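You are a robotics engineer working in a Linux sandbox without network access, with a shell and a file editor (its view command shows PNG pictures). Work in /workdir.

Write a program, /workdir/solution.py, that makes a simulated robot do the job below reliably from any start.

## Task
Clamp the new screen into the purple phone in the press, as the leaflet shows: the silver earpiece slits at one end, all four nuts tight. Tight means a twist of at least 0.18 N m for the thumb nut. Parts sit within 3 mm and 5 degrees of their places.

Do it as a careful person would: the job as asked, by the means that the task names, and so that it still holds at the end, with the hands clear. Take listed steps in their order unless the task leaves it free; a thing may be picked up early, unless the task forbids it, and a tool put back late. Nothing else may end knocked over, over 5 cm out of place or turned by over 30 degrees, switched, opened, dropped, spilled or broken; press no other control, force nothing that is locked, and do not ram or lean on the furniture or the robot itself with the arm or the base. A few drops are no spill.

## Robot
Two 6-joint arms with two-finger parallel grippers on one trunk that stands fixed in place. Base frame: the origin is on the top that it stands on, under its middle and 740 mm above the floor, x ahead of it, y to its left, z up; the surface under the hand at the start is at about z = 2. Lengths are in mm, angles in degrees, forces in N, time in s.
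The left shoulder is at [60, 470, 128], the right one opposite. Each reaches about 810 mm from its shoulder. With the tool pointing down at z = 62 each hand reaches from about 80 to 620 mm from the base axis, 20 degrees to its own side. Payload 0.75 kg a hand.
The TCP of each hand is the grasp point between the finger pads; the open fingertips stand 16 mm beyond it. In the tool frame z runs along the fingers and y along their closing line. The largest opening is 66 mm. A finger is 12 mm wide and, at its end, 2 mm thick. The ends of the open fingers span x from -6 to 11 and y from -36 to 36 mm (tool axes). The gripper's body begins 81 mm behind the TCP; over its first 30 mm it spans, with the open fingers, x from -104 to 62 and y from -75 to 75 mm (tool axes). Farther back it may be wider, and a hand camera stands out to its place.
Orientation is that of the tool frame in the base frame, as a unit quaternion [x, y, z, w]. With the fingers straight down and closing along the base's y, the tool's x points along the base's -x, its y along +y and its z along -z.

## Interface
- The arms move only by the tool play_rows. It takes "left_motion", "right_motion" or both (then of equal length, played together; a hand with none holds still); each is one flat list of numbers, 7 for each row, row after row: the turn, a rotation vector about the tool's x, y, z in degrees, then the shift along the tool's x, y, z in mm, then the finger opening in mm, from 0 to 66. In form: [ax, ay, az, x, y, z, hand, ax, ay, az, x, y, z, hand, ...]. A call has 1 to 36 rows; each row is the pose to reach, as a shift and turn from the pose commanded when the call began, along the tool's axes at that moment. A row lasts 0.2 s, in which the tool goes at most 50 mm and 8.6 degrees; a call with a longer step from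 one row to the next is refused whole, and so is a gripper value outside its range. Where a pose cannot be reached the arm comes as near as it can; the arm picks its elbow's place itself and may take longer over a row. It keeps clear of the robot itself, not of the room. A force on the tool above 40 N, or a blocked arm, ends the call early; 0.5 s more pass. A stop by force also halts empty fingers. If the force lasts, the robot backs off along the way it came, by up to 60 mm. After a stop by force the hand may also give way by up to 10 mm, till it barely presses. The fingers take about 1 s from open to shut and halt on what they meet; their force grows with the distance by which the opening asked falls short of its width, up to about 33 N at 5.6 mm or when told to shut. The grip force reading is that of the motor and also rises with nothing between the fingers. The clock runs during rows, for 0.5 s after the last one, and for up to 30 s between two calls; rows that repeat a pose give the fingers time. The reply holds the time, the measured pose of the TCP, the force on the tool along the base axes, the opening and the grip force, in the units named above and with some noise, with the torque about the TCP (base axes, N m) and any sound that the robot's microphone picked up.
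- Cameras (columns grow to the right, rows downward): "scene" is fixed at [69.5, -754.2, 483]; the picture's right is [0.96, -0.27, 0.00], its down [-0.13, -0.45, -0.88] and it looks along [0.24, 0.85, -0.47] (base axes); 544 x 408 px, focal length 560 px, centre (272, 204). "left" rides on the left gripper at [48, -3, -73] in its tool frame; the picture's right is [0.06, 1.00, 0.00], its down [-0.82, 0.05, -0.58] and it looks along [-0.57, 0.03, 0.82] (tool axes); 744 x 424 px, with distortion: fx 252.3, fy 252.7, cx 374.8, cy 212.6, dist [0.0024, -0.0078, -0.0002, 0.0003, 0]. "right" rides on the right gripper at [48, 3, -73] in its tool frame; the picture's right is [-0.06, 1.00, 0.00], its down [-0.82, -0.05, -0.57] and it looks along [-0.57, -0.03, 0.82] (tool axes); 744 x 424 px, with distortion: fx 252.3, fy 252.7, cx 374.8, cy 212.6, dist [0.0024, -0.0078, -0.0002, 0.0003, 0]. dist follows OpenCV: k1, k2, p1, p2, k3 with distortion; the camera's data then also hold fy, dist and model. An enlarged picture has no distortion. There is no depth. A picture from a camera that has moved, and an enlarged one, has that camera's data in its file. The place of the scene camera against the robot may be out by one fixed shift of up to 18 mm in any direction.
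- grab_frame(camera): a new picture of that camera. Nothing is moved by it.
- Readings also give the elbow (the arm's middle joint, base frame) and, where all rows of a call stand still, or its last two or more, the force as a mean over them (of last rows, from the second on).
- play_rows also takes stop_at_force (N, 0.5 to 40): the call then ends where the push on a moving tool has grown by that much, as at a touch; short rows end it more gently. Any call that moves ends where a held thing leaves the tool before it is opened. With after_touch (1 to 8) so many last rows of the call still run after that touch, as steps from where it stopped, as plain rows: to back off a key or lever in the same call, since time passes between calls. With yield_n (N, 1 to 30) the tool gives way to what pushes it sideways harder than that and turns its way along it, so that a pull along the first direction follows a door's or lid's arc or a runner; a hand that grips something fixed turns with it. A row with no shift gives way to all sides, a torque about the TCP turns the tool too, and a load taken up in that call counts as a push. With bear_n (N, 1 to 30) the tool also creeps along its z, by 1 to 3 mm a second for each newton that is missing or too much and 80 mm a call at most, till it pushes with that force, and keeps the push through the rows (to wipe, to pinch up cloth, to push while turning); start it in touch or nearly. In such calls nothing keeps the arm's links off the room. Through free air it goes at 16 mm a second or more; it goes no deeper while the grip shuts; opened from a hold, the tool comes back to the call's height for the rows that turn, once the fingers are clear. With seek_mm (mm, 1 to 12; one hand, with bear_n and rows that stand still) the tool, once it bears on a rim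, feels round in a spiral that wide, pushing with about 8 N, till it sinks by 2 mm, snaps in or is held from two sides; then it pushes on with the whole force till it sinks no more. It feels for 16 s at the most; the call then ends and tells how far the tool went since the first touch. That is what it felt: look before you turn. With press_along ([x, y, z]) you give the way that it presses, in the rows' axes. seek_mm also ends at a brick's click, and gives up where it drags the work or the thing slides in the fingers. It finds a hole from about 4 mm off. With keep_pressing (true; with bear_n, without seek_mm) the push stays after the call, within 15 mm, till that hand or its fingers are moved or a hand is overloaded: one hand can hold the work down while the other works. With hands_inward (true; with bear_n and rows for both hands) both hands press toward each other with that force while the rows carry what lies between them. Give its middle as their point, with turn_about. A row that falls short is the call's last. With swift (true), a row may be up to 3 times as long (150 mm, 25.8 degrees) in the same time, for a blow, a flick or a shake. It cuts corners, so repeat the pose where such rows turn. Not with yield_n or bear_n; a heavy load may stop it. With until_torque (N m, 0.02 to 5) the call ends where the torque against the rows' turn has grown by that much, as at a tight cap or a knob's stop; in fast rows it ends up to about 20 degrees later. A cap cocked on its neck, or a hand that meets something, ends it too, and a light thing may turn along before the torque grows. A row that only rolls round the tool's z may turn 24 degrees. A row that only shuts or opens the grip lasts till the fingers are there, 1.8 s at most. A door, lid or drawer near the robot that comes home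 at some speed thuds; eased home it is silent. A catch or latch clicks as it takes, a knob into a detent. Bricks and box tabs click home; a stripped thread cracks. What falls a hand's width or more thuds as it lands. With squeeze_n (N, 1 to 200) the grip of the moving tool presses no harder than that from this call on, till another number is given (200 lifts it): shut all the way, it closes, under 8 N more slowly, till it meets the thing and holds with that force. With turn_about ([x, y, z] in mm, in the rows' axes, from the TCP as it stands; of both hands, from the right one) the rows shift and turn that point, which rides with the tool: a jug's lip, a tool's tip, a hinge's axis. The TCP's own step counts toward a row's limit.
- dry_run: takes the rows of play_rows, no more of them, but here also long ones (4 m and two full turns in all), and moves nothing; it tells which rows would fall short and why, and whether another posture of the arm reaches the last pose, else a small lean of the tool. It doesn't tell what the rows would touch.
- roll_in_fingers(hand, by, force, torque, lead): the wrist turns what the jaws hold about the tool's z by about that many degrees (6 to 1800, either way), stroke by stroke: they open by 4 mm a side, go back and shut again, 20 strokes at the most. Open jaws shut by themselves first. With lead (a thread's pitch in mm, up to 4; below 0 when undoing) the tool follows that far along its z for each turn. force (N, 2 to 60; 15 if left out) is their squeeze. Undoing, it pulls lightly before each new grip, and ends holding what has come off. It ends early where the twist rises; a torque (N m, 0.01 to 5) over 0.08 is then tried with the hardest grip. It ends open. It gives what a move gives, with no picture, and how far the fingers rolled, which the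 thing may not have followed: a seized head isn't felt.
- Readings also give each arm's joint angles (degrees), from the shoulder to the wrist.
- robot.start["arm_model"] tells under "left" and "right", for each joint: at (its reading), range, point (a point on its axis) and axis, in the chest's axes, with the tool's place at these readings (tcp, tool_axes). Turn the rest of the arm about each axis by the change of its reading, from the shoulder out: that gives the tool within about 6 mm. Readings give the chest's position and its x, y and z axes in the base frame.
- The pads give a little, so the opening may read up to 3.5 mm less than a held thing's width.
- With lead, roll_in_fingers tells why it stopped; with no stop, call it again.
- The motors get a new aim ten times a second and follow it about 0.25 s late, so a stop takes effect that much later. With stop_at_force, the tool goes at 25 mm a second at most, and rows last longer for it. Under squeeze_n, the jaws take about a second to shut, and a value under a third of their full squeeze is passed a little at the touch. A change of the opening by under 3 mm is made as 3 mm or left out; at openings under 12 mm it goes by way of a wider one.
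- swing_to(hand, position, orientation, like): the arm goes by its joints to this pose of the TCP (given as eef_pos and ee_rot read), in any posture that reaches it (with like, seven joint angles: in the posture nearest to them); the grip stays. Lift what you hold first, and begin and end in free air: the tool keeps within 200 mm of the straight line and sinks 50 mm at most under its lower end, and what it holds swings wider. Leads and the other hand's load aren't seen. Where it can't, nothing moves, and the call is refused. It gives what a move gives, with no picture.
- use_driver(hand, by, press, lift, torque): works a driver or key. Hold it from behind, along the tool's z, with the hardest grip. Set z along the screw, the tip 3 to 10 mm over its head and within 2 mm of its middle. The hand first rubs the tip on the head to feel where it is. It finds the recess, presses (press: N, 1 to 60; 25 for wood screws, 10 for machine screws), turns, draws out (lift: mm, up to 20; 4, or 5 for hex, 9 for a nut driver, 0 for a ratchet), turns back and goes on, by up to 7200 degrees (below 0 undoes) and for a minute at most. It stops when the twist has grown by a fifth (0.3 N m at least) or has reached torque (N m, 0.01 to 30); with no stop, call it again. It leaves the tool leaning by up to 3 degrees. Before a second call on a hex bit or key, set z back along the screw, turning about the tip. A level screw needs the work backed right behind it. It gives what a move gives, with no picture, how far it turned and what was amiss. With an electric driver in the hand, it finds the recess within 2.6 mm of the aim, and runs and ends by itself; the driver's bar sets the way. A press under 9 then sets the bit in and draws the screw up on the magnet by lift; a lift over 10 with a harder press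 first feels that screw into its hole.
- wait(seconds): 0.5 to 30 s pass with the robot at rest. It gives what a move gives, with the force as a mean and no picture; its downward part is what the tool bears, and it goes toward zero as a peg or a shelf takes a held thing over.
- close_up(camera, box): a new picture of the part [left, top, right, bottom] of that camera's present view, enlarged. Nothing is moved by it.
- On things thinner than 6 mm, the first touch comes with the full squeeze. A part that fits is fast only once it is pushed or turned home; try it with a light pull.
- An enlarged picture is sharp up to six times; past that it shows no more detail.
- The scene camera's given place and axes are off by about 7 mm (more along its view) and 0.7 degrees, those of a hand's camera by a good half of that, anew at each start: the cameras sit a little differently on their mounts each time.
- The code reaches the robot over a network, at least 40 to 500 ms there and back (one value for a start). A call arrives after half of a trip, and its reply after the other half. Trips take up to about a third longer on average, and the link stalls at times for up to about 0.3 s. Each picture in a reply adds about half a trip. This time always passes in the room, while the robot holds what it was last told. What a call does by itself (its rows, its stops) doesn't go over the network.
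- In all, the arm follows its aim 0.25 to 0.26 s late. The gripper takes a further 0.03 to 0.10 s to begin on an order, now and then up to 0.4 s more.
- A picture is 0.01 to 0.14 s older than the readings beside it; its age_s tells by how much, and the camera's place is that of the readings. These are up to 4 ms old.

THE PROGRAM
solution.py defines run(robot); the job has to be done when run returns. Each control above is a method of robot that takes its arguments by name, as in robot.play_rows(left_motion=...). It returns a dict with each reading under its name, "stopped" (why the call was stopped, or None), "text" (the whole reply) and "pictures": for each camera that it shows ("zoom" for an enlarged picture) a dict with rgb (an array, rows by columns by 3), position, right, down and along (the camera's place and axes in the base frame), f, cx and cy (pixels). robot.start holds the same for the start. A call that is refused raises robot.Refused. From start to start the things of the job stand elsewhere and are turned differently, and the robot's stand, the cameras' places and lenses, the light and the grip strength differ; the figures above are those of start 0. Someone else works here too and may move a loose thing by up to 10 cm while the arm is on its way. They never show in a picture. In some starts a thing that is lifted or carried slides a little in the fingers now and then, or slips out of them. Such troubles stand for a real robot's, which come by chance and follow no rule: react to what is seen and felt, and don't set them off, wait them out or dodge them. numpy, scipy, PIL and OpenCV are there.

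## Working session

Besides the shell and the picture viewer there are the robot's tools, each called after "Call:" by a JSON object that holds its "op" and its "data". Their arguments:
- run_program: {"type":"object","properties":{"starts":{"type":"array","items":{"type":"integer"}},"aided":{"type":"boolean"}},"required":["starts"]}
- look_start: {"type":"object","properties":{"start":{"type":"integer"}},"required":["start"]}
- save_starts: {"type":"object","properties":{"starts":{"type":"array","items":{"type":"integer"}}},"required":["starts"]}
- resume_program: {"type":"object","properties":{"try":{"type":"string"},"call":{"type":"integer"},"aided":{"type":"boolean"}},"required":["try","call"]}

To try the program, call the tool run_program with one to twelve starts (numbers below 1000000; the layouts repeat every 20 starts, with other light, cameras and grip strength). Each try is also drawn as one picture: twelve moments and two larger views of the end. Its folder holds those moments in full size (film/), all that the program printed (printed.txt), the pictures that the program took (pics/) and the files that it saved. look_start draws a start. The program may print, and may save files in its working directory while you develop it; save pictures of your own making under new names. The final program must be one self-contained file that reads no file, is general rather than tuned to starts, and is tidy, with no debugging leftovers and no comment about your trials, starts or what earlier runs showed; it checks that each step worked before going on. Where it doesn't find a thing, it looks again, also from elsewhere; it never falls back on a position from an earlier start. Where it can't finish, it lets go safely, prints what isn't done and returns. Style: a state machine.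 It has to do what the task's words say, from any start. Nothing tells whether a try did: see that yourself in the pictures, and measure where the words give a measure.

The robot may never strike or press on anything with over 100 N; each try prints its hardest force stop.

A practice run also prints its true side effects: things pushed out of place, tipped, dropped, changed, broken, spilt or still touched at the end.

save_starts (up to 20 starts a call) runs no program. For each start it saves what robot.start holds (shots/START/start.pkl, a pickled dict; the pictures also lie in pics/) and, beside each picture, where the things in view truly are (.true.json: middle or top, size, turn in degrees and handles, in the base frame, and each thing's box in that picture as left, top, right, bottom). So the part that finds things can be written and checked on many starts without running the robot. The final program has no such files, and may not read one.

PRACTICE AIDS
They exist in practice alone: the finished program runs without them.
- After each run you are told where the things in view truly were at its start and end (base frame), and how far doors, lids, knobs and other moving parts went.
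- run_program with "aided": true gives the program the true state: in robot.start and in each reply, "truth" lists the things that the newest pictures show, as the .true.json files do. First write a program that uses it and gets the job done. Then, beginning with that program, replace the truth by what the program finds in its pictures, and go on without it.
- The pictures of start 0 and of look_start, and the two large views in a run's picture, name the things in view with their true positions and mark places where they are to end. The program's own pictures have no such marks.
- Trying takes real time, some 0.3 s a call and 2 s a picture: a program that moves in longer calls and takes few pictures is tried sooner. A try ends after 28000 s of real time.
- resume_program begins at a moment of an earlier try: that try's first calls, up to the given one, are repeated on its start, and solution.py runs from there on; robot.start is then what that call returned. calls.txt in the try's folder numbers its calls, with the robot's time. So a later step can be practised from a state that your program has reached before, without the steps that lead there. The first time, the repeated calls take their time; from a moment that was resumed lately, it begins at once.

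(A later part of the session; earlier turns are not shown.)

```bash
cd /workdir; cat src/f_bench.py
```

```text
# ---------------------------------------------------------------------------------------------
# The bench: what stands where, and which poses of the hands are free
# ---------------------------------------------------------------------------------------------

# The work station, from the table top under the middle of the press.
MAT_LOW, MAT_HIGH, MAT_COLOUR = np.array([-89, -310]), np.array([221, 310]), np.array([160, 150, 127])
LEAFLET = np.array([(238, -212, 0), (238, 222, 0), (391, 222, 275), (391, -212, 275)], float)
BOTTLES = (((63, -392), 24, 100), ((7, -452), 20, 70), ((-27, -395), 20, 50))
SIDE_WALL, RISER_TOP = 590.0, 9.0

TRAVEL_HEIGHT = 115.0


def column(centre, radii, heights, lean=0.0):
    """Points on a round column, which may lean toward x by so many mm for each mm of its height."""
    rings = [np.c_[polygon(np.interp(z, heights, radii), 32, centre), np.full(32, z)] + (lean * z, 0, 0)
             for z in np.arange(heights[0], heights[-1] + 1, 10)]
    return np.concatenate(rings)


def hand_boxes(gap):
    """Boxes (low, high) round one half of a hand, in x, distance from the middle and height over the tips."""
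    levels = (0, 5, 10, 16, 24, 34, 46, 70, 97)
    boxes = [((min(-6, -1 - 0.364 * top), gap / 2 - 3, bottom),
              (max(11, 9.2 + 0.183 * top), gap / 2 + 2.5 + 0.474 * top * (1.35 if top > 50 else 1), top))
             for bottom, top in zip(levels, levels[1:])]
    boxes += [((20, 0, 65), (78, 35, 135)), ((-108, 0, 97), (62, 75, 140)), ((-60, 0, 140), (60, 60, 250))]
    return np.array(boxes, float).transpose(1, 0, 2)


def clearance(hand, gap, points):
    """How near the hand comes to the points that are higher than its fingertips."""
    lower_tip = hand[2, 3] - abs(hand[2, 1]) * gap / 2
    points = points[(points[:, 2] > lower_tip + 1) & (np.abs(points[:, :2] - hand[:2, 3]) < 190).all(1)]
    local = apply(inverse(hand), points) * (1, 1, -1)
    local[:, 1] = np.abs(local[:, 1])
    low, high = hand_boxes(gap)
    outside = np.maximum(low - local[:, None], local[:, None] - high).clip(0)
    return np.sqrt((outside ** 2).sum(2).min(initial=1e4))


class Bench:
    """The press, the parts found so far and the furniture round them."""

    def __init__(self, arms, press):
        self.arms, self.parts, self.risers, self.mishaps = arms, [], [], []
        self.disturbed = False
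        self.set_station(press)

    def set_station(self, press):
        self.press, self.origin = press, press[:3, 3] * (1, 1, 0)

    def nearer_arm(self, spot):
        return min(self.arms, key=lambda arm: np.linalg.norm(arm.shoulder[:2] - spot[:2]))

    def loose(self, kind):
        return [part for part in self.parts if part.kind is kind and part.place is None]

    def open_places(self, kind):
        taken = [part.place for part in self.parts if part.kind is kind]
        return [place for place in range(len(kind.places)) if place not in taken]

    def place_for(self, kind, place):
        """Where a part belongs in the press's frame; the screen follows the phone as that lies."""
        if kind is SCREEN:
            phone = next(part for part in self.parts if part.kind is PHONE)
            return phone.frame @ inverse(PHONE.places[0]) @ kind.places[place]
        return kind.places[place]

    def place_near(self, part):
        """The open place at which a loose part lies more or less, or None."""
        for place in self.open_places(part.kind):
            if part.kind.misplacement(part.frame, self.press @ self.place_for(part.kind, place))[0] < 10:
                return place
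        return None

    def missing(self, *kinds):
        return any(len(self.loose(kind)) < len(self.open_places(kind)) for kind in kinds)

    # Room for the hands

    def obstacles(self, without=None):
        across, up = np.meshgrid(np.linspace(0, 1, 44), np.linspace(0, 1, 30))
        leaflet = LEAFLET[0] + np.outer(across, LEAFLET[1] - LEAFLET[0]) + np.outer(up, LEAFLET[3] - LEAFLET[0])
        face = list(itertools.product(range(-60, 61, 8), range(-96, 97, 8), (0,)))
        points = [leaflet + self.origin, apply(self.press, PRESS.points), apply(self.press, face)]
        points += [column((0, 0), (48, 48), (0, 50)), column((28, 0), (40, 44, 44), (60, 120, 400), lean=-0.5)]
        points += [column(centre, (radius, radius), (0, top)) + self.origin for centre, radius, top in BOTTLES]
        points += [column(arm.shoulder[:2], (110, 110, 78, 78), (0, 15, 80, 200)) for arm in self.arms]
        points += [apply(part.frame_in(self.press), part.kind.shape.points) for part in self.parts if part is not without]
        return np.concatenate(points + self.risers)

    def allows(self, arm, hand):
        """Whether the arm reaches the pose with its elbow clear of the side wall."""
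        q = arm.joints_for(hand)
        corner = arm.shoulder + rz(q[0]) @ ry(q[1]) @ (0, 0, UPPER_ARM[2])
        return arm.reaches(hand) and corner[1] + 55 < self.origin[1] + SIDE_WALL

    def nearest_allowed(self, arm, hand):
        """The pose itself, or else the nearest one on the line to the shoulder that is allowed."""
        outward = unit((hand[:3, 3] - arm.shoulder) * (1, 1, 0))
        for shift in (0, -4, -8, -15, 15, -25, 30, -40, 60, -60, 90, -90, 120, -130):
            if self.allows(arm, flat(*(shift * outward)) @ hand):
                return flat(*(shift * outward)) @ hand
        raise Setback(f'the {arm.name} arm has no way over a place')

    def travel(self, arm, hand, carry=None):
        """Takes the hand up, over everything on the bench, and down to a pose."""
        obstacles = self.obstacles(without=carry and carry.part)
        for height in (160, 220, 290) if carry and carry.part.fallen else (TRAVEL_HEIGHT, 160, 220, 290):
            ends = [self.nearest_allowed(arm, raised(end, max(height - end[2, 3], 0))) for end in (arm.hand, hand)]
            first, last = (arm.joints_for(end) for end in ends)
            way = np.linspace(first, last, 3 + int(np.abs(last - first).max() / 6))
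            if all(self.allows(arm, step) and clearance(step, WIDEST, obstacles) > 10 for step in map(arm.hand_at, way[1:-1])):
                break
        if carry:
            way = self.low_way(carry, way, obstacles, (arm.hand[2, 3], hand[2, 3]))
        first, last = arm.hand_at(way[0]), arm.hand_at(way[-1])
        arm.follow(arm.straight(arm.hand, first, 25) + list(way[1:]) + arm.straight(last, hand, 25))

    def low_way(self, carry, way, obstacles, end_heights):
        """A way in short steps on which a part is carried no higher than it has to be."""
        arm, stride = carry.arm, 20.0
        points = carry.part.kind.shape.points
        load = apply(inverse(carry.grip), np.r_[points, points * (1, 1, 0)])
        tallest = 2 + max(kind.height for kind in LEAFLET_ORDER if self.open_places(kind))
        length = np.linalg.norm(np.diff([arm.hand_at(q)[:3, 3] for q in way], axis=0), axis=1).sum()
        hands = [arm.hand_at(q) for q in np.linspace(way[0], way[-1], max(len(way), 2 + int(length / stride)))]
        heights = []
        for hand in hands:
            underside = apply(hand, load)
            near = cKDTree(underside[:, :2]).query(obstacles[:, :2], distance_upper_bound=30)[0] < 30
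            drop = underside[:, 2].min() - obstacles[near, 2].max(initial=tallest) - 10
            while drop > 0 and not (self.allows(arm, raised(hand, -drop))
                                    and clearance(raised(hand, -drop), WIDEST, obstacles) > 10):
                drop -= 10
            heights.append(hand[2, 3] - max(drop, 0))
        heights[0], heights[-1] = np.maximum((heights[0], heights[-1]), end_heights)
        steps = np.arange(len(hands))
        heights = (np.array(heights) - stride * np.abs(steps[:, None] - steps)).max(1)
        return [arm.joints_for(raised(hand, min(height - hand[2, 3], 0))) for hand, height in zip(hands, heights)]

    def resting_pose(self, arm):
        return hand_down(arm.shoulder + (300, 0, 110), 0)

    def park(self, arm):
        if np.linalg.norm(gap_between(arm.hand, self.resting_pose(arm))[3:]) > 50:
            self.travel(arm, self.resting_pose(arm))

    def take_over(self, arm):
        """Gets the other arm out of this one's way."""
        for other in self.arms:
            if other is not arm:
                self.park(other)

    # Looking

    def solids(self, without=None, margin=0.0):
        """The solids of the parts, which hide other things."""
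        return [solid for part in self.parts if part is not without
                for solid in part.kind.shape.solids_at(part.frame_in(self.press), margin)]

    def balance(self, arm, shots):
        """Sets a camera's colours so that the mat looks as it should."""
        spots = np.array([(x, y, 2) for x in range(MAT_LOW[0] + 9, MAT_HIGH[0], 12)
                          for y in range(MAT_LOW[1] + 9, MAT_HIGH[1], 12) if abs(x) > 80 or abs(y) > 115]) + self.origin
        colours = np.concatenate([shot.colours(shot.pixels(spots))[shot.shows(spots)] for shot in shots])
        arm.gain = arm.gain * MAT_COLOUR / np.median(colours, 0)

    def spots(self, shot, sign):
        """The middles of the patches in a shot that have a part's colour and size."""
        test, height, least, most = sign
        grain, half, middle = 1.5, 280, self.origin + (66, 0, height)
        view, known = shot.from_above(middle, half, grain)
        y, x = (np.indices(known.shape) - half) * grain + middle[1::-1, None, None]
        known &= np.hypot(x - shot.eye[0], y - shot.eye[1]) < 1.3 * shot.eye[2]
        known &= (np.abs(x - middle[0]) < 270) & (y > middle[1] - 385) & (np.hypot(x, y) > 70)
        for arm in self.arms:
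            known &= np.hypot(x - arm.shoulder[0], y - arm.shoulder[1]) > 112
        known = known.astype(np.uint8)
        covers = [LEAFLET + self.origin] + [apply(self.press, PRESS.points[PRESS.group != 'bolt'])] * (test is dark)
        covers += [apply(part.frame_in(self.press), part.kind.shape.points)
                   for part in self.parts if part.place is not None and part.kind.sign == sign]
        for cover in covers:
            cells = (shot.on_level(shot.pixels(cover), height)[:, :2] - middle[:2]) / grain + half
            cv2.fillConvexPoly(known, cv2.convexHull(cells.clip(-2e4, 2e4).astype(np.int32)), 0)
        brush = cv2.getStructuringElement(cv2.MORPH_ELLIPSE, (1 + 2 * int(0.2 * np.sqrt(least) / grain),) * 2)
        patches = cv2.morphologyEx(test(view) & known, cv2.MORPH_OPEN, brush)
        _, _, sizes, centres = cv2.connectedComponentsWithStats(patches)
        return [middle + (*(centre - half) * grain, 0) for size, centre in zip(sizes[1:, 4], centres[1:])
                if least < size * grain ** 2 < most]

    def go_over(self, spot, turn):
        """Takes the nearer arm to a view of a spot, looking outward but for the given turn. Returns that arm."""
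        arm = self.nearer_arm(spot)
        away = spot[:2] - arm.shoulder[:2]
        hand = hand_down((*spot[:2], 230), np.degrees(np.arctan2(away[1], away[0])) + turn) @ flat(x=40)
        self.take_over(arm)
        arm.opening = 14
        self.travel(arm, self.nearest_allowed(arm, hand))
        return arm

    def look_over(self, spot, turn):
        """Adds the missing parts that are seen from over a spot."""
        arm = self.go_over(spot, turn)
        overview = arm.shoot()
        for kinds in ((BASE_PAD,), (TOP_PAD,), (PHONE,), (SCREEN,), (PLATE,), (STOP, NUT), (SPACER,)):
            for patch in self.spots(overview, kinds[0].sign):
                known = [part for part in self.parts if part.kind in kinds or not self.disturbed]
                if self.missing(*kinds) and not any(part.covers(patch, self.press, 4) for part in known):
                    self.identify(arm, kinds, patch, 8 + 0.3 * kinds[0].shape.radius)

    def identify(self, arm, kinds, spot, radius):
        """Looks closely round a spot, and adds the part that lies there if it is of one of the kinds.

        Once things have been disturbed, a part may also lie or lean on the press or on another part;
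        a slab is then looked at from two sides.
        """
        reach = kinds[0].shape.radius * (1 + 0.2 * self.disturbed) + radius
        box = spot + reach * np.array(list(itertools.product((-1, 1), (-1, 1), (0,))))
        twice = self.disturbed and kinds[0] in SLABS
        shots = [self.go_over(spot, turn).shoot(box) for turn in (0, 90)] if twice else [arm.shoot(box)]
        for shot in shots:
            shot.solids = PRESS.solids_at(self.press)
        by_press = (np.abs(apply(inverse(self.press), spot)[:2]) < np.array([65, 100]) + reach).all()
        levels = range(3, 74 if by_press else 14, 10) if self.disturbed else (3,)
        found = []
        for shot, kind, level in itertools.product(shots, kinds, levels):
            for rotation in (np.eye(3), *kind.falls * self.disturbed):
                below = shot.on_level(shot.pixels(spot), level + kind.height)[0] - kind.height * UP
                guess = kind.resting(rotation, below)
                fit = locate(shot, kind, guess, radius, 180)
                likely = abs(tilt_of(fit.frame) - tilt_of(guess)) < 25 and -9 < fit.frame[2, 3] - guess[2, 3] < 13
                if twice:
                    fit = locate_leaning(shots, kind, fit.frame)
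                    likely = fit.quality > 0.7 and tilt_of(fit.frame) < 95 and -6 < fit.frame[2, 3] < 85
                points = apply(fit.frame, kind.shape.points)
                known = any(part.kind is kind and part.covers(points.mean(0), self.press, -3) for part in self.parts)
                if shot.shows(points[kind.shape.group != 'under']).mean() > 0.75 and not known and likely and fit.quality > 0.62:
                    found.append((fit.merit, kind, fit.frame))
        if found:
            self.add(*max(found, key=lambda entry: entry[0])[1:])

    def add(self, kind, frame):
        """Takes note of a part that is still wanted, and of the riser that it lies on."""
        if self.missing(kind) or not self.disturbed:
            self.parts.append(Part(kind, frame))
        if kind in (BASE_PAD, SCREEN) and 5 < frame[2, 3] < 14 and not self.disturbed:
            riser = [(x, y, 0) for x in range(-60, 61, 6) for y in range(-24, 25, 6)]
            self.risers.append(apply(flat(*frame[:2, 3], RISER_TOP, yaw_of(frame)), riser))
```

```bash
cd /workdir; cat src/g_plan.py
```

```text
# ---------------------------------------------------------------------------------------------
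# Choosing the next move
# ---------------------------------------------------------------------------------------------

FINGER_ROOM, PINCH_GAP, PINCH_DEPTH = 12.0, 28.0, 16.0

# How far the hand may lean, and the ways in which it may be held to set a fallen part down.
MOST_LEAN = 38.0
LEANS = np.linspace(-MOST_LEAN, MOST_LEAN, 9)
LEANING_HANDS = [hand_down(5 * UP, 0, lean) for lean in LEANS]
ROLLED_HANDS = [hand_down(35 * UP, 0) @ pose(rx(roll), (0, 0, 0)) for roll in (MOST_LEAN, -MOST_LEAN)]


class Carry:
    """One trip of a part: with which arm and grip, and to which place of the press or spot of the table.

    grip is the hand's pose in the part's frame; goal is the part's pose in the press's frame.
    With a shift, the part is not lifted but dragged that far.
    """

    def __init__(self, cost, arm=None, part=None, grip=None, goal=None, place=None, shift=None):
        self.cost, self.arm, self.part, self.grip, self.goal, self.place = cost, arm, part, grip, goal, place
        self.shift, self.tries = shift, 0

    @property
    def pinches(self):
        """Whether the fingers take a slab by its faces rather than by its edges."""
        return self.part.kind in SLABS and self.shift is None and abs(self.grip[2, 1]) > 0.9

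    @property
    def width(self):
        return self.part.kind.height if self.pinches else self.part.kind.width

    @property
    def gap(self):
        """The fingers' opening on their way to the part and back."""
        return PINCH_GAP if self.pinches else min(self.width + FINGER_ROOM, WIDEST)

    @property
    def drop(self):
        """How far over its place the part is when the fingertips are as low as they may go."""
        return max(self.part.kind.floor - self.grip[2, 3], 0)

    def fills(self, opening):
        """Whether shut fingers with this opening can have the part between them."""
        return max(self.width - 5.5, 0.4) < opening < self.width + 2.2

    def lost(self, opening):
        """Whether shut fingers with this opening surely hold the part no longer."""
        return opening < max(self.width - 12, 0.4)


def easiest(*carries):
    return min(carries, key=lambda carry: carry.cost, default=Carry(np.inf))


class Planner:
    """Finds the easiest trip for one part, by way of a free spot where one grip will not do."""

    def __init__(self, bench, part):
        self.bench, self.part, self.kind = bench, part, part.kind
        self.obstacles, self.strains = bench.obstacles(without=part), {}
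        self.low = self.obstacles[self.obstacles[:, 2] < 80]

    def strain(self, arm, hand, rise, gap=WIDEST):
        """How awkward it is to take the pose from so much higher; infinite where it cannot be done."""
        key = (arm.name, rise, gap, *np.round(hand[:3], 2).flat)
        if key not in self.strains:
            self.strains[key] = np.inf
            if tilt_of(hand) > 179 - MOST_LEAN and self.bench.allows(arm, raised(hand, rise)) and self.bench.allows(arm, hand):
                room = clearance(hand, min(self.kind.width + FINGER_ROOM, gap), self.obstacles)
                q = arm.joints_for(raised(hand, rise))
                mishaps = sum(np.linalg.norm(gap_between(hand, other) * (2, 2, 1, 1, 1, 0.3)) < 20
                              for other in self.bench.mishaps)
                if room > 0.5 and q[2] > 26:
                    self.strains[key] = (1.5 * max(5 - room, 0) + 0.3 * max(55 - q[2], 0) + 0.3 * max(q[2] - 140, 0)
                                         + 0.4 * max(abs(q[5]) - 150, 0) + 0.005 * abs(q[5]) + 2 * mishaps ** 2)
        return self.strains[key]

    def carry(self, start, goals):
        """The easiest trip from a pose to one of the goals, each given as (place or None, pose in the press)."""
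        best, press = Carry(np.inf), self.bench.press
        for arm, (grip, oddness) in itertools.product(self.bench.arms, self.kind.grips):
            taking = oddness + self.strain(arm, start @ grip, 15)
            for (place, goal), turn in itertools.product(goals, range(0, 360, self.kind.period)):
                if taking >= best.cost:
                    break
                hand = press @ goal @ flat(yaw=turn) @ grip
                looking_away = (hand[:2, 0] @ (press[:2, 3] - hand[:2, 3])) / 50 * (place is not None)
                cost = taking + self.strain(arm, hand, self.kind.entry + 8) + 2 + looking_away
                if cost < best.cost:
                    best = Carry(cost, arm, self.part, grip, goal @ flat(yaw=turn), place)
        return best

    def grip_in_place(self):
        """The easiest grip on a part that sits in the press, set off sideways from what lies next to it."""
        frame = self.part.frame_in(self.bench.press)
        grips = [(grip @ flat(x=aside), oddness) for grip, oddness in self.kind.grips for aside in (-5.5, 3.5)]
        return easiest(*(Carry(oddness + self.strain(arm, frame @ grip, 30), arm, self.part, grip)
                         for arm in self.bench.arms for grip, oddness in grips))

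    def free_spots(self):
        """Spots that may take the part, each with a cost if it is tight or on the mat's edge; the best come first."""
        size, origin, spots = self.kind.shape.radius, self.bench.origin, []
        for spot in itertools.product(range(-180, 200, 20), range(-280, 281, 20)):
            inside = min(*(spot - MAT_LOW), *(MAT_HIGH - spot))
            on_press = (np.abs(spot) < (75, 110)).all()
            on_part = any(part.covers(origin + (*spot, 0), self.bench.press, 0) for part in self.bench.parts)
            room = np.linalg.norm(self.low[:, :2] - origin[:2] - spot, axis=1).min()
            if room > min(size + 14, 48) and not on_press and not on_part and origin[0] + spot[0] > 70:
                spots.append((origin + (*spot, 2.0 * (inside > 0)), 3 * (room < size + 14) + 5 * (abs(inside) < size + 3)))
        return sorted(spots, key=lambda entry: (entry[1], max(np.linalg.norm(entry[0] - arm.shoulder) for arm in self.bench.arms)))

    def has_room(self, frame):
        """Whether the part can lie flat at a pose, with room for the fingers beside it."""
        return self.kind.shape.radius < 34 or not self.kind.spans(levelled(frame), self.low, np.array([8, 18])).any()

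    def places(self):
        return [(place, self.bench.place_for(self.kind, place)) for place in self.bench.open_places(self.kind)]

    def by_way_of_table(self):
        best, tried = Carry(np.inf), 0
        for (spot, extra), yaw in itertools.product(self.free_spots(), range(0, self.kind.period, 30)):
            frame = self.kind.turned(flat(*(spot - self.kind.shape.middle * (1, 1, 0))), yaw)
            if not self.has_room(frame):
                continue
            first = self.carry(self.part.stance, [(None, inverse(self.bench.press) @ frame)])
            if first.cost + extra < best.cost:
                first.cost += extra + self.carry(frame, self.places()).cost
                best = easiest(best, first)
            tried += np.isfinite(best.cost)
            if tried > 60:
                break
        return best

    def drag(self, shift, top=None):
        """The easiest way to drag the part by a shift, with the fingertips on its middle or on the given point."""
        start, best = self.part.stance, Carry(np.inf)
        top = apply(start, self.kind.shape.middle) if top is None else top
        for arm, yaw in itertools.product(self.bench.arms, range(0, 360, 45)):
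            hand = hand_down(top, yaw_of(start) + yaw) @ flat(x=-TIP_ASIDE)
            cost = sum(self.strain(arm, flat(*step) @ hand, 15, 0) for step in (0 * shift, shift))
            best = easiest(best, Carry(cost, arm, self.part, inverse(start) @ hand, shift=shift))
        return best

    def by_toppling(self):
        """The drag that tips a fallen part over toward its underside."""
        points = apply(self.part.frame, self.kind.shape.points)
        return self.drag(-18 * unit(self.part.frame[:2, 2]), points[points[:, 2] > points[:, 2].max() - 2].mean(0))

    def by_dragging(self):
        """The easiest drag that gets the part away from what hinders the fingers."""
        start, best = self.part.stance, Carry(np.inf)
        heights = apply(inverse(start), self.obstacles)[:, 2]
        beside = self.obstacles[(heights > 2) & (heights < 40) & ~self.kind.spans(start, self.obstacles)]
        for bearing in range(0, 360, 30):
            for distance in (10, 20, 35, 50):
                shift = rz(bearing)[:2, 0] * distance
                if self.kind.spans(flat(*shift) @ start, beside).any():
                    break
                drag, moved = self.drag(shift), flat(*shift) @ start
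                taking = min(oddness + self.strain(arm, moved @ grip, 15)
                             for arm in self.bench.arms for grip, oddness in self.kind.grips)
                drag.cost += distance / 10 + min(self.carry(moved, self.places()).cost, taking + 15)
                best = easiest(best, drag)
        return best

    def grips_of_round(self):
        """Grips across a round part that lies on its side or upside down."""
        start, shape = self.part.frame, self.kind.shape
        centre = apply(start, shape.middle - 5 * UP)
        bearing = np.degrees(np.arctan2(start[1, 2], start[0, 2]))
        depth = min(centre[2] - apply(start, shape.points)[:, 2].min() - 4.5, 4.5)
        return [inverse(start) @ hand_down(centre, bearing + yaw, lean) @ flat(-TIP_ASIDE, 0, depth)
                for yaw in range(0, 360, 30 if tilt_of(start) > 165 else 180) for lean in LEANS]

    def grips_of_leaning(self):
        """Grips across a leaning slab. The hand follows its roll only so far, hinged on its lower edge."""
        slope = self.part.frame[2, 1]
        roll, edge = np.degrees(np.arcsin(slope)), flat(y=-np.sign(slope) * self.kind.width / 2)
        lags = {max(abs(roll) - most, lag) for most in (32, 20) for lag in (0, min(abs(roll), 4))}
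        hinges = [edge @ pose(rx(-np.sign(roll) * lag), (0, 1.5 * slope, 0)) @ inverse(edge) for lag in lags]
        return [hinge @ hand_down((x, 0, self.kind.tips), yaw, lean) @ flat(x=-3)
                for hinge in hinges for x in range(-50, 51, 5) for yaw in (0, 180) for lean in range(-60, 61, 15)]

    def grips_of_steep(self):
        """Pinches on the faces of a steep slab, at its upper edge. The hand stands a little steeper than the slab."""
        start = self.part.frame
        slope = rz(np.degrees(np.arctan2(start[1, 2], start[0, 2]))) @ ry(np.clip(tilt_of(start) - 82, -MOST_LEAN, 0))
        upper = np.sign(start[2, 1]) * (self.kind.width / 2 - PINCH_DEPTH)
        spots = apply(start, [(x, upper, self.kind.height / 2) for x in range(-50, 51, 5)])
        return [inverse(start) @ pose(slope, spot) @ hand_down(0 * UP, yaw) @ flat(x=-3) for spot in spots for yaw in (90, -90)]

    def grips_of_fallen(self):
        if self.kind not in SLABS:
            return self.grips_of_round()
        roll = np.degrees(np.arcsin(abs(self.part.frame[2, 1])))
        return (self.grips_of_leaning() if roll < 44 else []) + (self.grips_of_steep() if roll > 34 else [])

    def by_rolling(self):
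        """The trip to a free spot that turns a fallen part farthest back toward upright, by the lean of the hand."""
        best, start = Carry(np.inf), self.part.frame
        landings = [(spot, heading, extra + np.linalg.norm(spot - start[:3, 3]) / 100) for spot, extra in self.free_spots()
                    for heading in range(0, 360, 45) if self.has_room(flat(*spot, heading))]
        landings = sorted(landings[::1 + 2 * (len(landings) // 600)], key=lambda landing: landing[2])
        for arm, grip in itertools.product(self.bench.arms, self.grips_of_fallen()):
            trip, hand = Carry(0, arm, self.part, grip), start @ grip
            attitude = min(ROLLED_HANDS if trip.pinches else LEANING_HANDS, key=lambda end: tilt_of(end @ inverse(grip)))
            end = attitude @ inverse(grip)
            taking = self.strain(arm, hand, 30, trip.gap) - hand[2, 0] + 0.05 * abs(grip[0, 3]) + 0.2 * tilt_of(end)
            taking += self.strain(arm, hand, 30, 0) if trip.pinches else 20 * abs(hand[2, 1])
            for spot, heading, extra in landings:
                if taking + extra >= best.cost:
                    break
                cost = taking + extra + self.strain(arm, flat(*spot, heading) @ attitude, 30)
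                if cost < best.cost:
                    rotation = rz(heading) @ end[:3, :3]
                    goal = self.kind.resting(rotation, spot + self.kind.width / 4 * rotation[:, 2] * (1, 1, 0))
                    if np.isfinite(self.strain(arm, goal @ grip, 30)):
                        best = Carry(cost, arm, self.part, grip, inverse(self.bench.press) @ goal)
        return best


def next_carry(bench, kind):
    """The easiest trip that brings some part of a kind nearer to its place, or None. Fallen parts go first."""
    fallen = [Planner(bench, part) for part in bench.loose(kind) if part.fallen]
    upright = [Planner(bench, part) for part in bench.loose(kind) if not part.fallen]
    best, planners = easiest(*map(Planner.by_rolling, fallen)), fallen
    detours = [(Planner.by_dragging, 24), (Planner.by_toppling, 30)]
    if upright and np.isinf(best.cost):
        trips = [[planner.carry(planner.part.stance, [place]) for place in planner.places()] for planner in upright]
        pairs = linear_sum_assignment([[min(trip.cost, 100) for trip in row] for row in trips])
        best = easiest(*(trips[row][column] for row, column in zip(*pairs)))
        planners, detours = upright, [(Planner.by_way_of_table, 4), (Planner.by_dragging, 16)]
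        detours += [(Planner.by_rolling, 12)] * (kind in SLABS)
    for (way_round, extra), planner in itertools.product(detours, planners):
        if best.cost > extra + 8:
            detour = way_round(planner)
            detour.cost += extra
            best = easiest(best, detour)
    return best if np.isfinite(best.cost) else None
```

```bash
cd /workdir; sed -n 1,290p src/h_job.py
```

```text
# ---------------------------------------------------------------------------------------------
# The job
# ---------------------------------------------------------------------------------------------

MOST_SETBACKS, MOST_SEARCHES, MOST_TRIES, MOST_STROKES, MOST_ROUNDS = 40, 3, 3, 12, 18

# Views of the press for an arm's calibration: bearing from the shoulder's side, distance, height.
PRESS_VIEWS = ((0, 150, 260), (0, 215, 140), (55, 150, 150), (125, 70, 150), (0, 60, 125), (-55, 140, 150), (-125, 70, 190))
SURVEY_SPOTS = ((-20, 240), (150, 240), (160, 60), (160, -90), (150, -230), (-20, -230), (-90, 0))

# Limits to a part's misplacement: what is aimed at, and what the task allows.
WELL_PLACED, PLACED = (2.2, 2.2, 3.0, 3.0), (3.0, 3.0, 5.0, 5.0)
MOST_STOP_TURN = 4.0

CROSSWISE, NUT_GAP, WOUND_BACK, WOUND_UP = (0, 2, 1, 3), 38.0, -150.0, 165.0
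# Twists in N m: where running down ends, what counts as tight with a margin, and what is aimed at.
SNUG_TWIST, TIGHT_TWIST, FULL_TWIST = 0.12, 0.22, 0.25


class Job:
    """The state machine. Each state is a method that returns the next one, or None at the end."""

    def __init__(self, robot):
        self.robot = robot
        self.arms = [Arm(robot, 'left'), Arm(robot, 'right')]
        self.bench = Bench(self.arms, flat(250, 60, PRESS_TOP))
        self.calibrated, self.stops_checked, self.setbacks, self.searches = False, False, 0, 0
        self.carry, self.holding, self.target, self.source = None, False, None, None
        self.strokes, self.run_down_nuts, self.idle_twists = 0, set(), []
        self.rounds, self.tight_rounds = 0, np.zeros(len(BOLTS), int)

    def run(self, state=None):
        """Steps through the states. Whatever goes wrong in one, the hand is first got clear."""
        state = state or self.prepare
        while state:
            try:
                state = state()
            except Exception as trouble:
                print(f'Setback in {state.__name__}: {trouble}')
                self.setbacks += 1
                state = self.recover if self.setbacks < MOST_SETBACKS + 5 else None
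        self.report()

    @property
    def at_hand(self):
        """The arm at work, the part that it deals with and that part's kind."""
        return self.carry.arm, self.carry.part, self.carry.part.kind

    # Getting to know the bench

    def prepare(self):
        for arm in self.arms:
            arm.errors = np.zeros(len(ERROR_SPREAD))
            arm.follow(np.linspace(arm.q, arm.joints_for(self.bench.resting_pose(arm)), 12)[1:])
        for arm in self.arms:
            for opening in (40, 60, 24, 50):
                arm.set_fingers(opening)
                if arm.find_fingers():
                    break
            else:
                raise Setback(f'the {arm.name} camera does not show the fingers')
        return self.measure_arms

    def measure_arms(self):
        """Looks at the press from all round with each arm, and learns the arms' errors from that."""
        bench, sightings = self.bench, []
        for arm in self.arms:
            bench.take_over(arm)
            arm.opening, overviews, found = WIDEST, [], 0
            for bearing, distance, height in PRESS_VIEWS:
                self.view_press(arm, bearing, distance, height if found else 260)
                sighting = self.sight_press(arm, *((30, 4, 12) if found else (60 if sightings else 160, 12, 24)))
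                if sighting:
                    sightings.append(sighting)
                    found += 1
                    bench.set_station(calibrate(self.arms, sightings, bench.press))
                if height > 180:
                    overviews.append(arm.shoot())
            if found < 5:
                raise Setback(f'the {arm.name} camera has not seen the press often enough')
            bench.balance(arm, overviews)
        self.calibrated = True
        return self.survey

    def view_press(self, arm, bearing, distance, height):
        """Goes to a view of the press; less far round it, or else nearer, where the arm has no reach or room."""
        centre = self.bench.origin
        lean = np.clip(np.degrees(np.arctan2(distance + 40, height + 70)) - 20, -15, 25)
        for share in (1, 0.85, 0.7, 0.55):
            toward = np.degrees(np.arctan2(*(centre - arm.shoulder)[1::-1])) + share * bearing * arm.side
            hand = hand_down(centre + rz(toward) @ (-distance * (1 if bearing else share), 0, height), toward, lean)
            if arm.reaches(hand) and clearance(hand, WIDEST, self.bench.obstacles()) > 10:
                break
        self.bench.travel(arm, self.bench.nearest_allowed(arm, hand))

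    def sight_press(self, arm, radius, turn, rise):
        """A sighting of the press for the calibration, or None."""
        corners = list(itertools.product((-70 - radius, 70 + radius), (-100 - radius, 100 + radius), (0,)))
        shot = arm.shoot(apply(self.bench.press, corners))
        fit = search_press(shot, self.bench.press, radius, turn, rise,
                           lambda fit: fit.quality > 0.75 and fit.count > 70 and fit.share('line') > 0.5)
        if fit is None:
            return None
        doubt = np.linalg.inv(fit.information + 1e-6 * np.eye(6)) + np.diag([0.04] * 3 + [0.2] * 3) ** 2
        return arm, arm.q, inverse(shot.camera) @ fit.frame, np.linalg.cholesky(np.linalg.inv(doubt)).T

    def survey(self):
        """Looks over the bench until all parts are known, each time from other sides."""
        for spot in SURVEY_SPOTS:
            if self.bench.missing(*LEAFLET_ORDER):
                self.bench.look_over(self.bench.origin + (*spot, 0), (0, 70, -70)[self.searches % 3])
        self.searches += 1
        return self.choose

    def seek(self):
        """Forgets the part at hand, whose pose is no longer known, and looks for it round where it was."""
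        bench, (_, part, kind) = self.bench, self.at_hand
        print(f'Looking for the {kind.name} again.')
        spot = apply(part.frame_in(bench.press), kind.shape.middle)
        spot[2] = min(spot[2], 40)
        bench.parts.remove(part)
        self.carry, self.setbacks, self.searches = None, self.setbacks + 1, 0
        for turn in (0, 90):
            if bench.missing(kind):
                bench.look_over(spot, turn)
            if bench.missing(kind):
                bench.identify(bench.nearer_arm(spot), (kind,), spot, 10 + 0.6 * kind.shape.radius)
        return self.choose

    # One trip of a part

    def choose(self):
        """Picks the next thing to do, in the leaflet's order."""
        kind = next((kind for kind in LEAFLET_ORDER if self.bench.open_places(kind)), None)
        self.carry = None
        if self.setbacks >= MOST_SETBACKS:
            return self.finish
        if kind is None:
            return self.run_down
        if kind is PLATE and not self.stops_checked:
            return self.check_stops
        wanted = (kind,) if self.bench.disturbed else LEAFLET_ORDER
        if self.bench.missing(*wanted) and self.searches < MOST_SEARCHES:
            return self.survey
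        self.carry, self.bench.disturbed = next_carry(self.bench, kind), True
        if self.carry is None:
            return self.finish
        return self.straddle if self.carry.pinches else self.approach

    def straddle(self):
        """Brings the open fingers over the upper edge of a steep slab, which the camera then sees edge on."""
        arm = self.carry.arm
        self.bench.take_over(arm)
        arm.opening = self.carry.gap
        self.bench.travel(arm, self.bench.nearest_allowed(arm, self.taking_pose(PINCH_DEPTH + 25)))
        arm.hover(self.taking_pose(PINCH_DEPTH + 8), 1.5, tries=3)
        return self.grasp

    def approach(self):
        arm, part, kind = self.at_hand
        planned, over_top = part.frame, kind.height - kind.tips + 5 * part.fallen
        self.bench.take_over(arm)
        arm.opening = self.carry.gap
        self.bench.travel(arm, self.bench.nearest_allowed(arm, self.taking_pose(over_top + 35)))
        if not self.see_part(14, 12):
            return self.seek
        if not part.inspected and self.bench.place_near(part) is not None:
            return self.inspect
        if (kind.misplacement(part.frame, planned) > (8, 9, 9, 8)).any():
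            self.setbacks += 1
            return self.choose
        if self.carry.shift is not None:
            return self.drag
        arm.move(self.taking_pose(over_top + 9))
        if not self.see_part(4, 3):
            return self.seek
        arm.hover(self.taking_pose(over_top + 2), 1.0, tries=4)
        return self.grasp

    def see_part(self, radius, turn):
        """Finds the part anew within radius and turn of where it lay. Returns whether it is there."""
        arm, part, kind = self.at_hand
        shot = arm.shoot(kind.box(part.frame, radius + 4))
        shot.solids = PRESS.solids_at(self.bench.press) + self.bench.solids(without=part)
        fit = locate(shot, kind, part.frame, radius, turn)
        if fit.quality > 0.5:
            part.frame = fit.frame
        return fit.quality > 0.5

    def taking_pose(self, height=0.0):
        """The hand's pose for the grip, or so high over it. In the press, the tips stay over what the part sinks into."""
        _, part, kind = self.at_hand
        hand = part.stance @ self.carry.grip
        if kind.floor and self.bench.place_near(part) is not None:
            hand = raised(hand, max(PRESS_TOP + kind.places[0][2, 3] + kind.floor + 0.6 - hand[2, 3], 0))
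        return withdrawn(hand, height)

    def drag(self):
        """Slides the part with the shut fingertips pressed on its top."""
        arm, part, kind = self.at_hand
        touch = part.stance @ self.carry.grip
        self.bench.take_over(arm)
        self.bench.travel(arm, raised(touch, 12))
        arm.set_fingers(0)
        arm.hover(raised(touch, 4), 1.5, tries=2)
        arm.rub(touch, self.carry.shift)
        if part.fallen:
            self.bench.mishaps.append(touch)
        arm.move(raised(arm.hand, 15), pace=5)
        arm.set_fingers(kind.width + 8)
        part.frame, part.inspected = flat(*self.carry.shift) @ part.frame, False
        self.setbacks += 1
        return self.inspect

    def grasp(self):
        """Takes the part and lifts it. Fingers that something beside it holds up are narrowed, and sink again."""
        arm, part, kind = self.at_hand
        within = np.clip(0.3 * (kind.height - kind.tips), 0.65, 1.5)
        over = arm.lower(self.taking_pose(), within)
        if part.fallen or over > 2.5:
            arm.set_fingers(max(self.carry.width + 3, 16))
            over = arm.lower(self.taking_pose(), within)
        if over > 2.5 + 2 * part.fallen:
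            raise Setback(f'the fingers did not get down beside the {kind.name}')
        part.inspected = False
        arm.set_fingers(0, squeeze_n=kind.squeeze)
        if not self.carry.fills(arm.width):
            raise Setback(f'the fingers did not close on the {kind.name}')
        self.holding, self.source = True, part.stance
        planned = part.stance @ self.carry.grip
        self.carry.grip = inverse(part.stance) @ raised(planned, arm.hand[2, 3] - planned[2, 3])
        rise = 20 if self.bench.place_near(part) is None else kind.entry + 8
        arm.move(self.bench.nearest_allowed(arm, raised(arm.hand, rise)), pace=6)
        if self.carry.lost(arm.width):
            raise Setback(f'the {kind.name} did not come along')
        return self.bring

    def bring(self):
        arm, _, kind = self.at_hand
        self.target = self.bench.press @ self.carry.goal @ self.carry.grip
        over = raised(self.target, 14 + kind.entry * (self.carry.place is not None))
        if kind in (SPACER, NUT) and self.carry.place is not None:
            over = flat(*-16 * unit(over[:2, 0])) @ over
        self.bench.travel(arm, self.bench.nearest_allowed(arm, over), self.carry)
        return self.put_down if self.carry.place is None else self.align

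    def put_down(self):
        """Sets the part on a spot outside the press."""
        self.carry.arm.hover(raised(self.target, 5), 2.0, tries=2)
        self.carry.arm.sink(raised(self.target, -1.5), pace=2)
        return self.release

    def align(self):
        """Brings the part right over its place, by what the camera shows of it and of the press."""
        arm, _, kind = self.at_hand
        on_bolt = kind in (SPACER, NUT)
        for first, within in ((True, 1.0), (False, 0.5)):
            held = self.see_grip(0 if first else 1.5)
            if first or not on_bolt:
                press = self.see_press(arm.shoot(gap=kind.width), held)
            if first and on_bolt:
                press = self.see_bolt(held)
            self.target = press @ self.carry.goal @ self.carry.grip
            if np.linalg.norm(gap_between(self.target, arm.hand)[3:5]) > 30:
                raise Setback('the press has moved')
            arm.hover(raised(self.target, max(kind.entry, self.carry.drop) + 2.5), within)
        return self.insert

    def see_grip(self, least):
        """Finds how the part lies in the fingers, where it may have slid or swung. Returns its pose.

        A change of less than `least` mm is put down to the picture.
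        """
        arm, _, kind = self.at_hand
        known, fits = arm.hand @ inverse(self.carry.grip), []
        looks = kind.squashed(arm.width + 0.8) if kind is TOP_PAD else kind
        for radius, swings, slides in ((5, (0,), (0,)), (15, (0, 8, -8, 16, -16), (0, 4, 8))):
            if not any(fit.quality > 0.65 for fit in fits):
                shot = arm.shoot(kind.box(known, radius + 1), gap=kind.width)
                fits += [locate(shot, looks, arm.hand @ pose(ry(swing), slide * UP) @ inverse(self.carry.grip),
                                radius, 0, (2, 2, 2, 2, 2, 2)) for swing in swings for slide in slides]
        best = max(fits, key=lambda fit: fit.quality)
        if best.quality < 0.5:
            raise Setback(f'the {kind.name} is not seen in the fingers')
        seen = best.frame @ flat(yaw=-yaw_of(inverse(known) @ best.frame) * (kind in (SPACER, NUT)))
        if np.abs(gap_between(seen, known) * (0.5, 0.5, 0.5, 1, 1, 1)).max() > least:
            self.carry.grip = inverse(seen) @ arm.hand
        return arm.hand @ inverse(self.carry.grip)

    def see_bolt(self, held):
```

```bash
cd /workdir; sed -n 291,545p src/h_job.py
```

```text
        """The press's pose, shifted so that the bolt for the part at hand stands where a close look shows it."""
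        arm, _, kind = self.at_hand
        bolt = self.bench.press @ flat(*BOLTS[self.carry.place])
        shot = arm.shoot(apply(bolt, BOLT.points), gap=kind.width)
        shot.solids = kind.shape.solids_at(held, 0.5)
        fit = Fit([shot], BOLT, match(shot, BOLT, [bolt], 6, 0.25)[0][1], (0.01, 0.01, 0.01, 2, 2, 0.05), reaches=(4, 2))
        return flat(*(fit.frame - bolt)[:2, 3] * (fit.quality > 0.55 and fit.count > 20)) @ self.bench.press

    def see_press(self, shot, frame):
        """The press's pose as a shot shows it, behind the part at hand in the given pose."""
        bench, (_, part, kind) = self.bench, self.at_hand
        shot.solids = bench.solids(without=part, margin=1) + kind.shape.solids_at(frame, 1.5)
        fit = locate_press(shot, bench.press)
        if fit.quality < 0.5:
            shot.solids = kind.shape.solids_at(frame, 1.5)
            fit = search_press(shot, bench.press, 110, 20, 0, lambda fit: fit.share('top') > 0.75
                               and fit.spread.max() < 0.8 and abs(fit.frame[2, 3] - PRESS_TOP) < 2.5)
        if fit is None:
            raise Setback('the press is not seen where it stood')
        bench.press = flat(*fit.frame[:2, 3], PRESS_TOP, yaw_of(fit.frame))
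        return fit.frame

    def insert(self):
        """Lowers the part into what guides it and then home, with a wiggle where it catches."""
        arm, _, kind = self.at_hand
        home = self.carry.drop
        for height in [kind.entry - 3.5] * (kind.entry > 5) + [home]:
            level = raised(self.target, height)
            arm.sink(raised(level, -1.5), pace=2)
            for sizes in ((1.5, 2), (2.5, 4), None):
                if arm.hand[2, 3] - level[2, 3] < (1.0 if height > home else min(0.55 * kind.entry, 2.5)):
                    break
                if sizes is None or kind is SCREEN:
                    raise Setback(f'the {kind.name} does not go in')
                arm.wiggle(*sizes)
        side, _, _, turn = kind.misplacement(*(hand @ inverse(self.carry.grip) for hand in (arm.hand, self.target)))
        if kind is SCREEN and self.carry.tries < MOST_TRIES and side + 0.7 * turn > 0.7:
            self.carry.tries += 1
            arm.move(raised(arm.hand, 8), pace=4)
            return self.align
        return self.release

    def release(self):
        arm, part, kind = self.at_hand
        arm.set_fingers(kind.width + 8)
        rolled, self.holding, part.frame = part.fallen, False, arm.hand @ inverse(self.carry.grip)
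        if rolled:
            arm.move(withdrawn(arm.hand, 30), pace=6)
        return self.seek if rolled else self.inspect

    def inspect(self):
        """Looks at how the part lies. It counts as placed where it sits well; else it is taken again."""
        bench, (arm, part, kind) = self.bench, self.at_hand
        height = max(part.frame[2, 3] + kind.height + 15, 77)
        arm.move(bench.nearest_allowed(arm, raised(arm.hand, height - arm.hand[2, 3])), pace=8)
        if kind in SLABS:
            arm.move(bench.nearest_allowed(arm, arm.hand @ flat(x=15)))
        if not (self.see_part(6, 6) or self.see_part(16, 18)):
            return self.seek
        place = bench.place_near(part)
        if place is not None:
            seen = inverse(self.see_press(arm.shoot(), part.frame)) @ part.frame
            goal = bench.place_for(kind, place)
            misplacement = kind.misplacement(seen, goal)
            well, shift = self.see_seat(goal) if kind is SCREEN else ((misplacement < WELL_PLACED).all(), None)
            if well or part.tries >= (2 + 5 * (kind is SCREEN)) and (misplacement < PLACED).all():
                part.place, part.frame, self.searches = place, flat(*seen[:2, 3], goal[2, 3], yaw_of(seen)), 0
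                return self.choose
            print(f'The {kind.name} does not sit well.')
            part.tries += 1
            nudge = Planner(bench, part).drag(shift) if kind is SCREEN and part.tries % 5 else Carry(np.inf)
            if np.isfinite(nudge.cost) and self.setbacks < MOST_SETBACKS:
                self.carry = nudge
                return self.drag
        part.inspected = True
        self.setbacks += self.carry.place is not None
        return self.choose

    def see_seat(self, goal):
        phone = self.bench.press @ goal @ inverse(SCREEN.places[0]) @ PHONE.places[0]
        return screen_seat(self.carry.arm.shoot(PHONE.box(phone, 5)), phone)

    # The corner stops, which what went in between them may have turned on their pegs

    def check_stops(self):
        bench, self.stops_checked = self.bench, True
        shot = bench.go_over(bench.press[:3, 3], 0).shoot(apply(bench.press, PRESS.points))
        shot.solids = bench.solids(margin=1)
        press = locate_press(shot, bench.press)
        for stop in (part for part in bench.parts if part.kind is STOP and part.place is not None):
            shot.solids, goal = bench.solids(without=stop), STOP.places[stop.place]
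            fit = locate(shot, STOP, press.frame @ goal, 2, 6, (0.3, 0.3, 6, 2, 2, 0.5))
            turn = yaw_of(inverse(press.frame @ goal) @ fit.frame)
            if min(press.quality, fit.quality) > 0.6 and abs(turn) > MOST_STOP_TURN and stop.tries < MOST_TRIES:
                print(f'A {STOP.name} has been turned.')
                stop.frame, stop.tries = goal @ flat(yaw=turn), stop.tries + 1
                self.carry = Planner(bench, stop).grip_in_place()
                if np.isfinite(self.carry.cost):
                    return self.square_stop
        return self.choose

    def square_stop(self):
        """Takes a stop as it stands on its peg, and turns it back with the wrist."""
        bench, (arm, stop, _) = self.bench, self.at_hand
        frame, goal, self.stops_checked = stop.frame_in(bench.press), STOP.places[stop.place], False
        bench.take_over(arm)
        arm.opening = self.carry.gap
        bench.travel(arm, raised(frame @ self.carry.grip, 30))
        shot = arm.shoot(STOP.box(frame, 10))
        shot.solids = bench.solids(without=stop)
        fit = locate(shot, STOP, frame, 6, 0)
        if fit.quality < 0.5:
            raise Setback(f'the {STOP.name} is not seen from near by')
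        hand = levelled(fit.frame) @ self.carry.grip
        arm.hover(raised(hand, STOP.height + 2), 1.0, tries=4)
        if arm.lower(hand, 1.5) > 3.5:
            raise Setback(f'the fingers did not get down beside the {STOP.name}')
        arm.set_fingers(0, squeeze_n=STOP.squeeze)
        arm.roll(yaw_of(inverse(goal) @ stop.frame), pace=2)
        arm.set_fingers(self.carry.gap)
        arm.move(raised(arm.hand, 30), pace=6)
        stop.frame, self.carry = goal, None
        return self.check_stops

    # The nuts

    def run_down(self):
        """Gives the next nut one stroke, until each is just on its spacer."""
        place = next((place for place in CROSSWISE if place not in self.run_down_nuts), None)
        if place is None:
            return self.tighten
        if self.strokes >= MOST_STROKES:
            return self.finish
        height = self.reach_nut(place)
        if height is None:
            return self.seek
        arm, wanted, turned, snug = self.carry.arm, 360 * (height - 0.1) / PITCH, 0, False
        if wanted > 45:
            start = self.grip_nut(NUT.squeeze)
            snug = arm.roll(min(wanted, WOUND_UP - start), dip=0.7, until_torque=SNUG_TWIST)
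            turned = arm.q[5] - start
            self.idle_twists += [arm.twist] * (not snug)
            self.let_go_nut()
        self.strokes += 1
        if turned > wanted - 110 or snug and height - PITCH * turned / 360 < 2.5:
            self.run_down_nuts.add(place)
            self.strokes = 0
        return self.run_down

    def tighten(self):
        """One crosswise round over the nuts. They are done when all are tight in two rounds running."""
        self.rounds += 1
        for place in CROSSWISE:
            if self.reach_nut(place) is None:
                return self.seek
            self.tight_rounds[place] = (self.tight_rounds[place] + 1) * (self.twist_nut() > TIGHT_TWIST)
        return self.finish if self.tight_rounds.min() >= 2 or self.rounds >= MOST_ROUNDS else self.tighten

    def twist_nut(self):
        """Turns the nut in small steps, a quarter turn at most. Returns the most twist that it stood."""
        arm, most = self.carry.arm, 0
        self.grip_nut(200)
        centre, friction = arm.hand[:2, 3], np.median(self.idle_twists or [arm.twist + SNUG_TWIST])
        for _ in range(9):
            arm.roll(10, pace=6)
            twist = arm.twist - friction
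            most = max(most, twist)
            slipping = most > TIGHT_TWIST and twist < most - 0.06 or np.linalg.norm(arm.hand[:2, 3] - centre) > 3
            if most > FULL_TWIST or slipping:
                break
        self.let_go_nut()
        return most

    def reach_nut(self, place):
        """Brings the open fingers round a nut. Returns how far it is over its seat, or None if it is gone."""
        bench, arm = self.bench, self.bench.nearer_arm(self.bench.press[:3, 3])
        nut = next(part for part in bench.parts if part.kind is NUT and part.place == place)
        self.carry, guess = Carry(0, arm, nut), nut.frame_in(bench.press)
        if np.linalg.norm(arm.hand[:3, 3] - guess[:3, 3]) > 14:
            bench.take_over(arm)
            arm.opening = NUT_GAP
            bench.travel(arm, raised(self.turning_pose(guess), 30))
        for radius in (4, 22):
            fit = locate(arm.shoot(NUT.box(guess, radius + 4)), NUT, guess, radius, 15, (2, 2, 3, 3, 3, 4))
            height = fit.frame[2, 3] - PRESS_TOP - NUT_SEAT
            if fit.quality > 0.55 and height > -5:
                bench.press = flat(*(fit.frame[:2, 3] - guess[:2, 3])) @ bench.press
                nut.frame = flat(*nut.frame[:2, 3], NUT_SEAT + height)
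                arm.hover(self.turning_pose(fit.frame), 1.0, tries=3)
                return height
        self.run_down_nuts.discard(place)
        return None

    def turning_pose(self, nut):
        """The hand's pose round a nut: deep, square to its flats, and with the wrist wound back."""
        hands = [hand_down(nut[:3, 3] - 6.5 * UP, yaw_of(nut) + yaw) for yaw in range(0, 360, NUT.period)]
        return min(hands, key=lambda hand: abs(self.carry.arm.joints_for(hand)[5] - WOUND_BACK))

    def grip_nut(self, squeeze):
        """Shuts the fingers on the nut. Returns the wrist's angle."""
        arm = self.carry.arm
        arm.set_fingers(0, squeeze_n=squeeze)
        if not self.carry.fills(arm.width):
            raise Setback('the fingers have no hold on the thumb nut')
        return arm.q[5]

    def let_go_nut(self):
        """Opens the fingers and winds the wrist back."""
        arm = self.carry.arm
        arm.set_fingers(NUT_GAP)
        back = NUT.period * round((arm.q[5] - WOUND_BACK) / NUT.period)
        if back and arm.roll(-back):
            raise Setback('the open fingers met something while winding back')

    # Setbacks, and the end

    def recover(self):
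        """Lifts the hand clear. A part that it still holds is brought anew, or at last put back."""
        if not self.calibrated:
            return self.prepare if self.setbacks < MOST_TRIES else self.finish
        if self.carry is None:
            return self.choose
        bench, carry, (arm, part, _) = self.bench, self.carry, self.at_hand
        bench.mishaps.append(arm.hand)
        if self.holding:
            arm.set_fingers(0)
        dropped = self.holding and carry.lost(arm.width)
        if dropped:
            self.holding, part.frame = False, levelled(arm.hand @ inverse(carry.grip))
        if not self.holding:
            arm.set_fingers(carry.gap)
        if arm.hand[2, 3] < TRAVEL_HEIGHT - 10:
            arm.move(bench.nearest_allowed(arm, withdrawn(arm.hand, 20)), pace=6)
        if not self.holding:
            return self.seek if dropped or part.fallen else self.choose
        carry.tries += 1
        if carry.tries > MOST_TRIES or self.setbacks >= MOST_SETBACKS:
            carry.goal, carry.place = inverse(bench.press) @ self.source, None
        return self.bring

    def finish(self):
        self.carry = None
        for arm in self.arms:
            self.bench.park(arm)

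    def report(self):
        undone = [f'{len(self.bench.open_places(kind))} x {kind.name} to place'
                  for kind in LEAFLET_ORDER if self.bench.open_places(kind)]
        slack = (self.tight_rounds == 0).sum()
        undone += [f'{slack} x {NUT.name} to tighten'] if slack else []
        print('Not done: ' + ', '.join(undone) + '.' if undone else 'Done: the screen is clamped and all four nuts are tight.')


def run(robot):
    Job(robot).run()
```

Call:
{"op": "resume_program", "data": {"try": "053_start97", "call": 269}}

```text
start 97: the program ran to its end; ended at 466 s after 52 calls; force stops 0; side effects: none; picture: runs/061_start97/film.png
truly, at the start (base frame, mm): corner stop middle [484.0, 215.0, 8.0], turned -2.0 degrees; corner stop middle [242.0, 369.0, 8.0], turned -23.0 degrees; corner stop middle [352.0, 400.0, 7.0], turned 165.0 degrees; corner stop middle [265.0, 221.0, 8.0], turned 148.0 degrees; base pad middle [418.0, 157.0, 12.0], turned -93.0 degrees; glued phone body middle [405.0, 302.0, 6.0], turned -90.0 degrees; new screen middle [420.0, 8.0, 10.0], turned -90.0 degrees; top pad middle [344.0, -140.0, 6.0], turned -88.0 degrees; pressure plate middle [213.0, -124.0, 20.0], turned 58.0 degrees; nylon spacer middle [535.0, 378.0, 5.0], turned -37.0 degrees; nylon spacer middle [290.0, 326.0, 7.0], turned 54.0 degrees; nylon spacer middle [493.0, 382.0, 7.0], turned -73.0 degrees; nylon spacer middle [291.0, 371.0, 7.0], turned -90.0 degrees; thumb nut middle [493.0, 115.0, 9.0], turned 127.0 degrees; thumb nut middle [485.0, 16.0, 9.0], turned -157.0 degrees; thumb nut middle [485.0, -46.0, 9.0], turned -82.0 degrees
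truly, at the end (base frame, mm): corner stop middle [332.0, 144.0, 24.0], turned 4.0 degrees; corner stop middle [332.0, 16.0, 24.0], turned -92.0 degrees; corner stop middle [269.0, 144.0, 24.0], turned 90.0 degrees; corner stop middle [268.0, 16.0, 24.0], turned -180.0 degrees; base pad middle [300.0, 80.0, 21.0], turned -90.0 degrees; glued phone body middle [302.0, 80.0, 27.0], turned -90.0 degrees; new screen middle [302.0, 80.0, 30.0], turned -90.0 degrees; top pad middle [301.0, 79.0, 35.0], turned -90.0 degrees; pressure plate middle [213.0, -124.0, 20.0], turned 58.0 degrees; nylon spacer middle [290.0, 326.0, 7.0], turned 54.0 degrees; nylon spacer middle [291.0, 371.0, 7.0], turned -90.0 degrees; thumb nut middle [493.0, 115.0, 9.0], turned 127.0 degrees; thumb nut middle [485.0, 16.0, 9.0], turned -157.0 degrees; thumb nut middle [485.0, -46.0, 9.0], turned -82.0 degrees; thumb nut middle [483.0, -176.0, 9.0], turned 106.0 degrees; press base middle [300.0, 80.0, 35.0], turned -90.0 degrees
calls 321 sim 466 real 126 cpu 3
```

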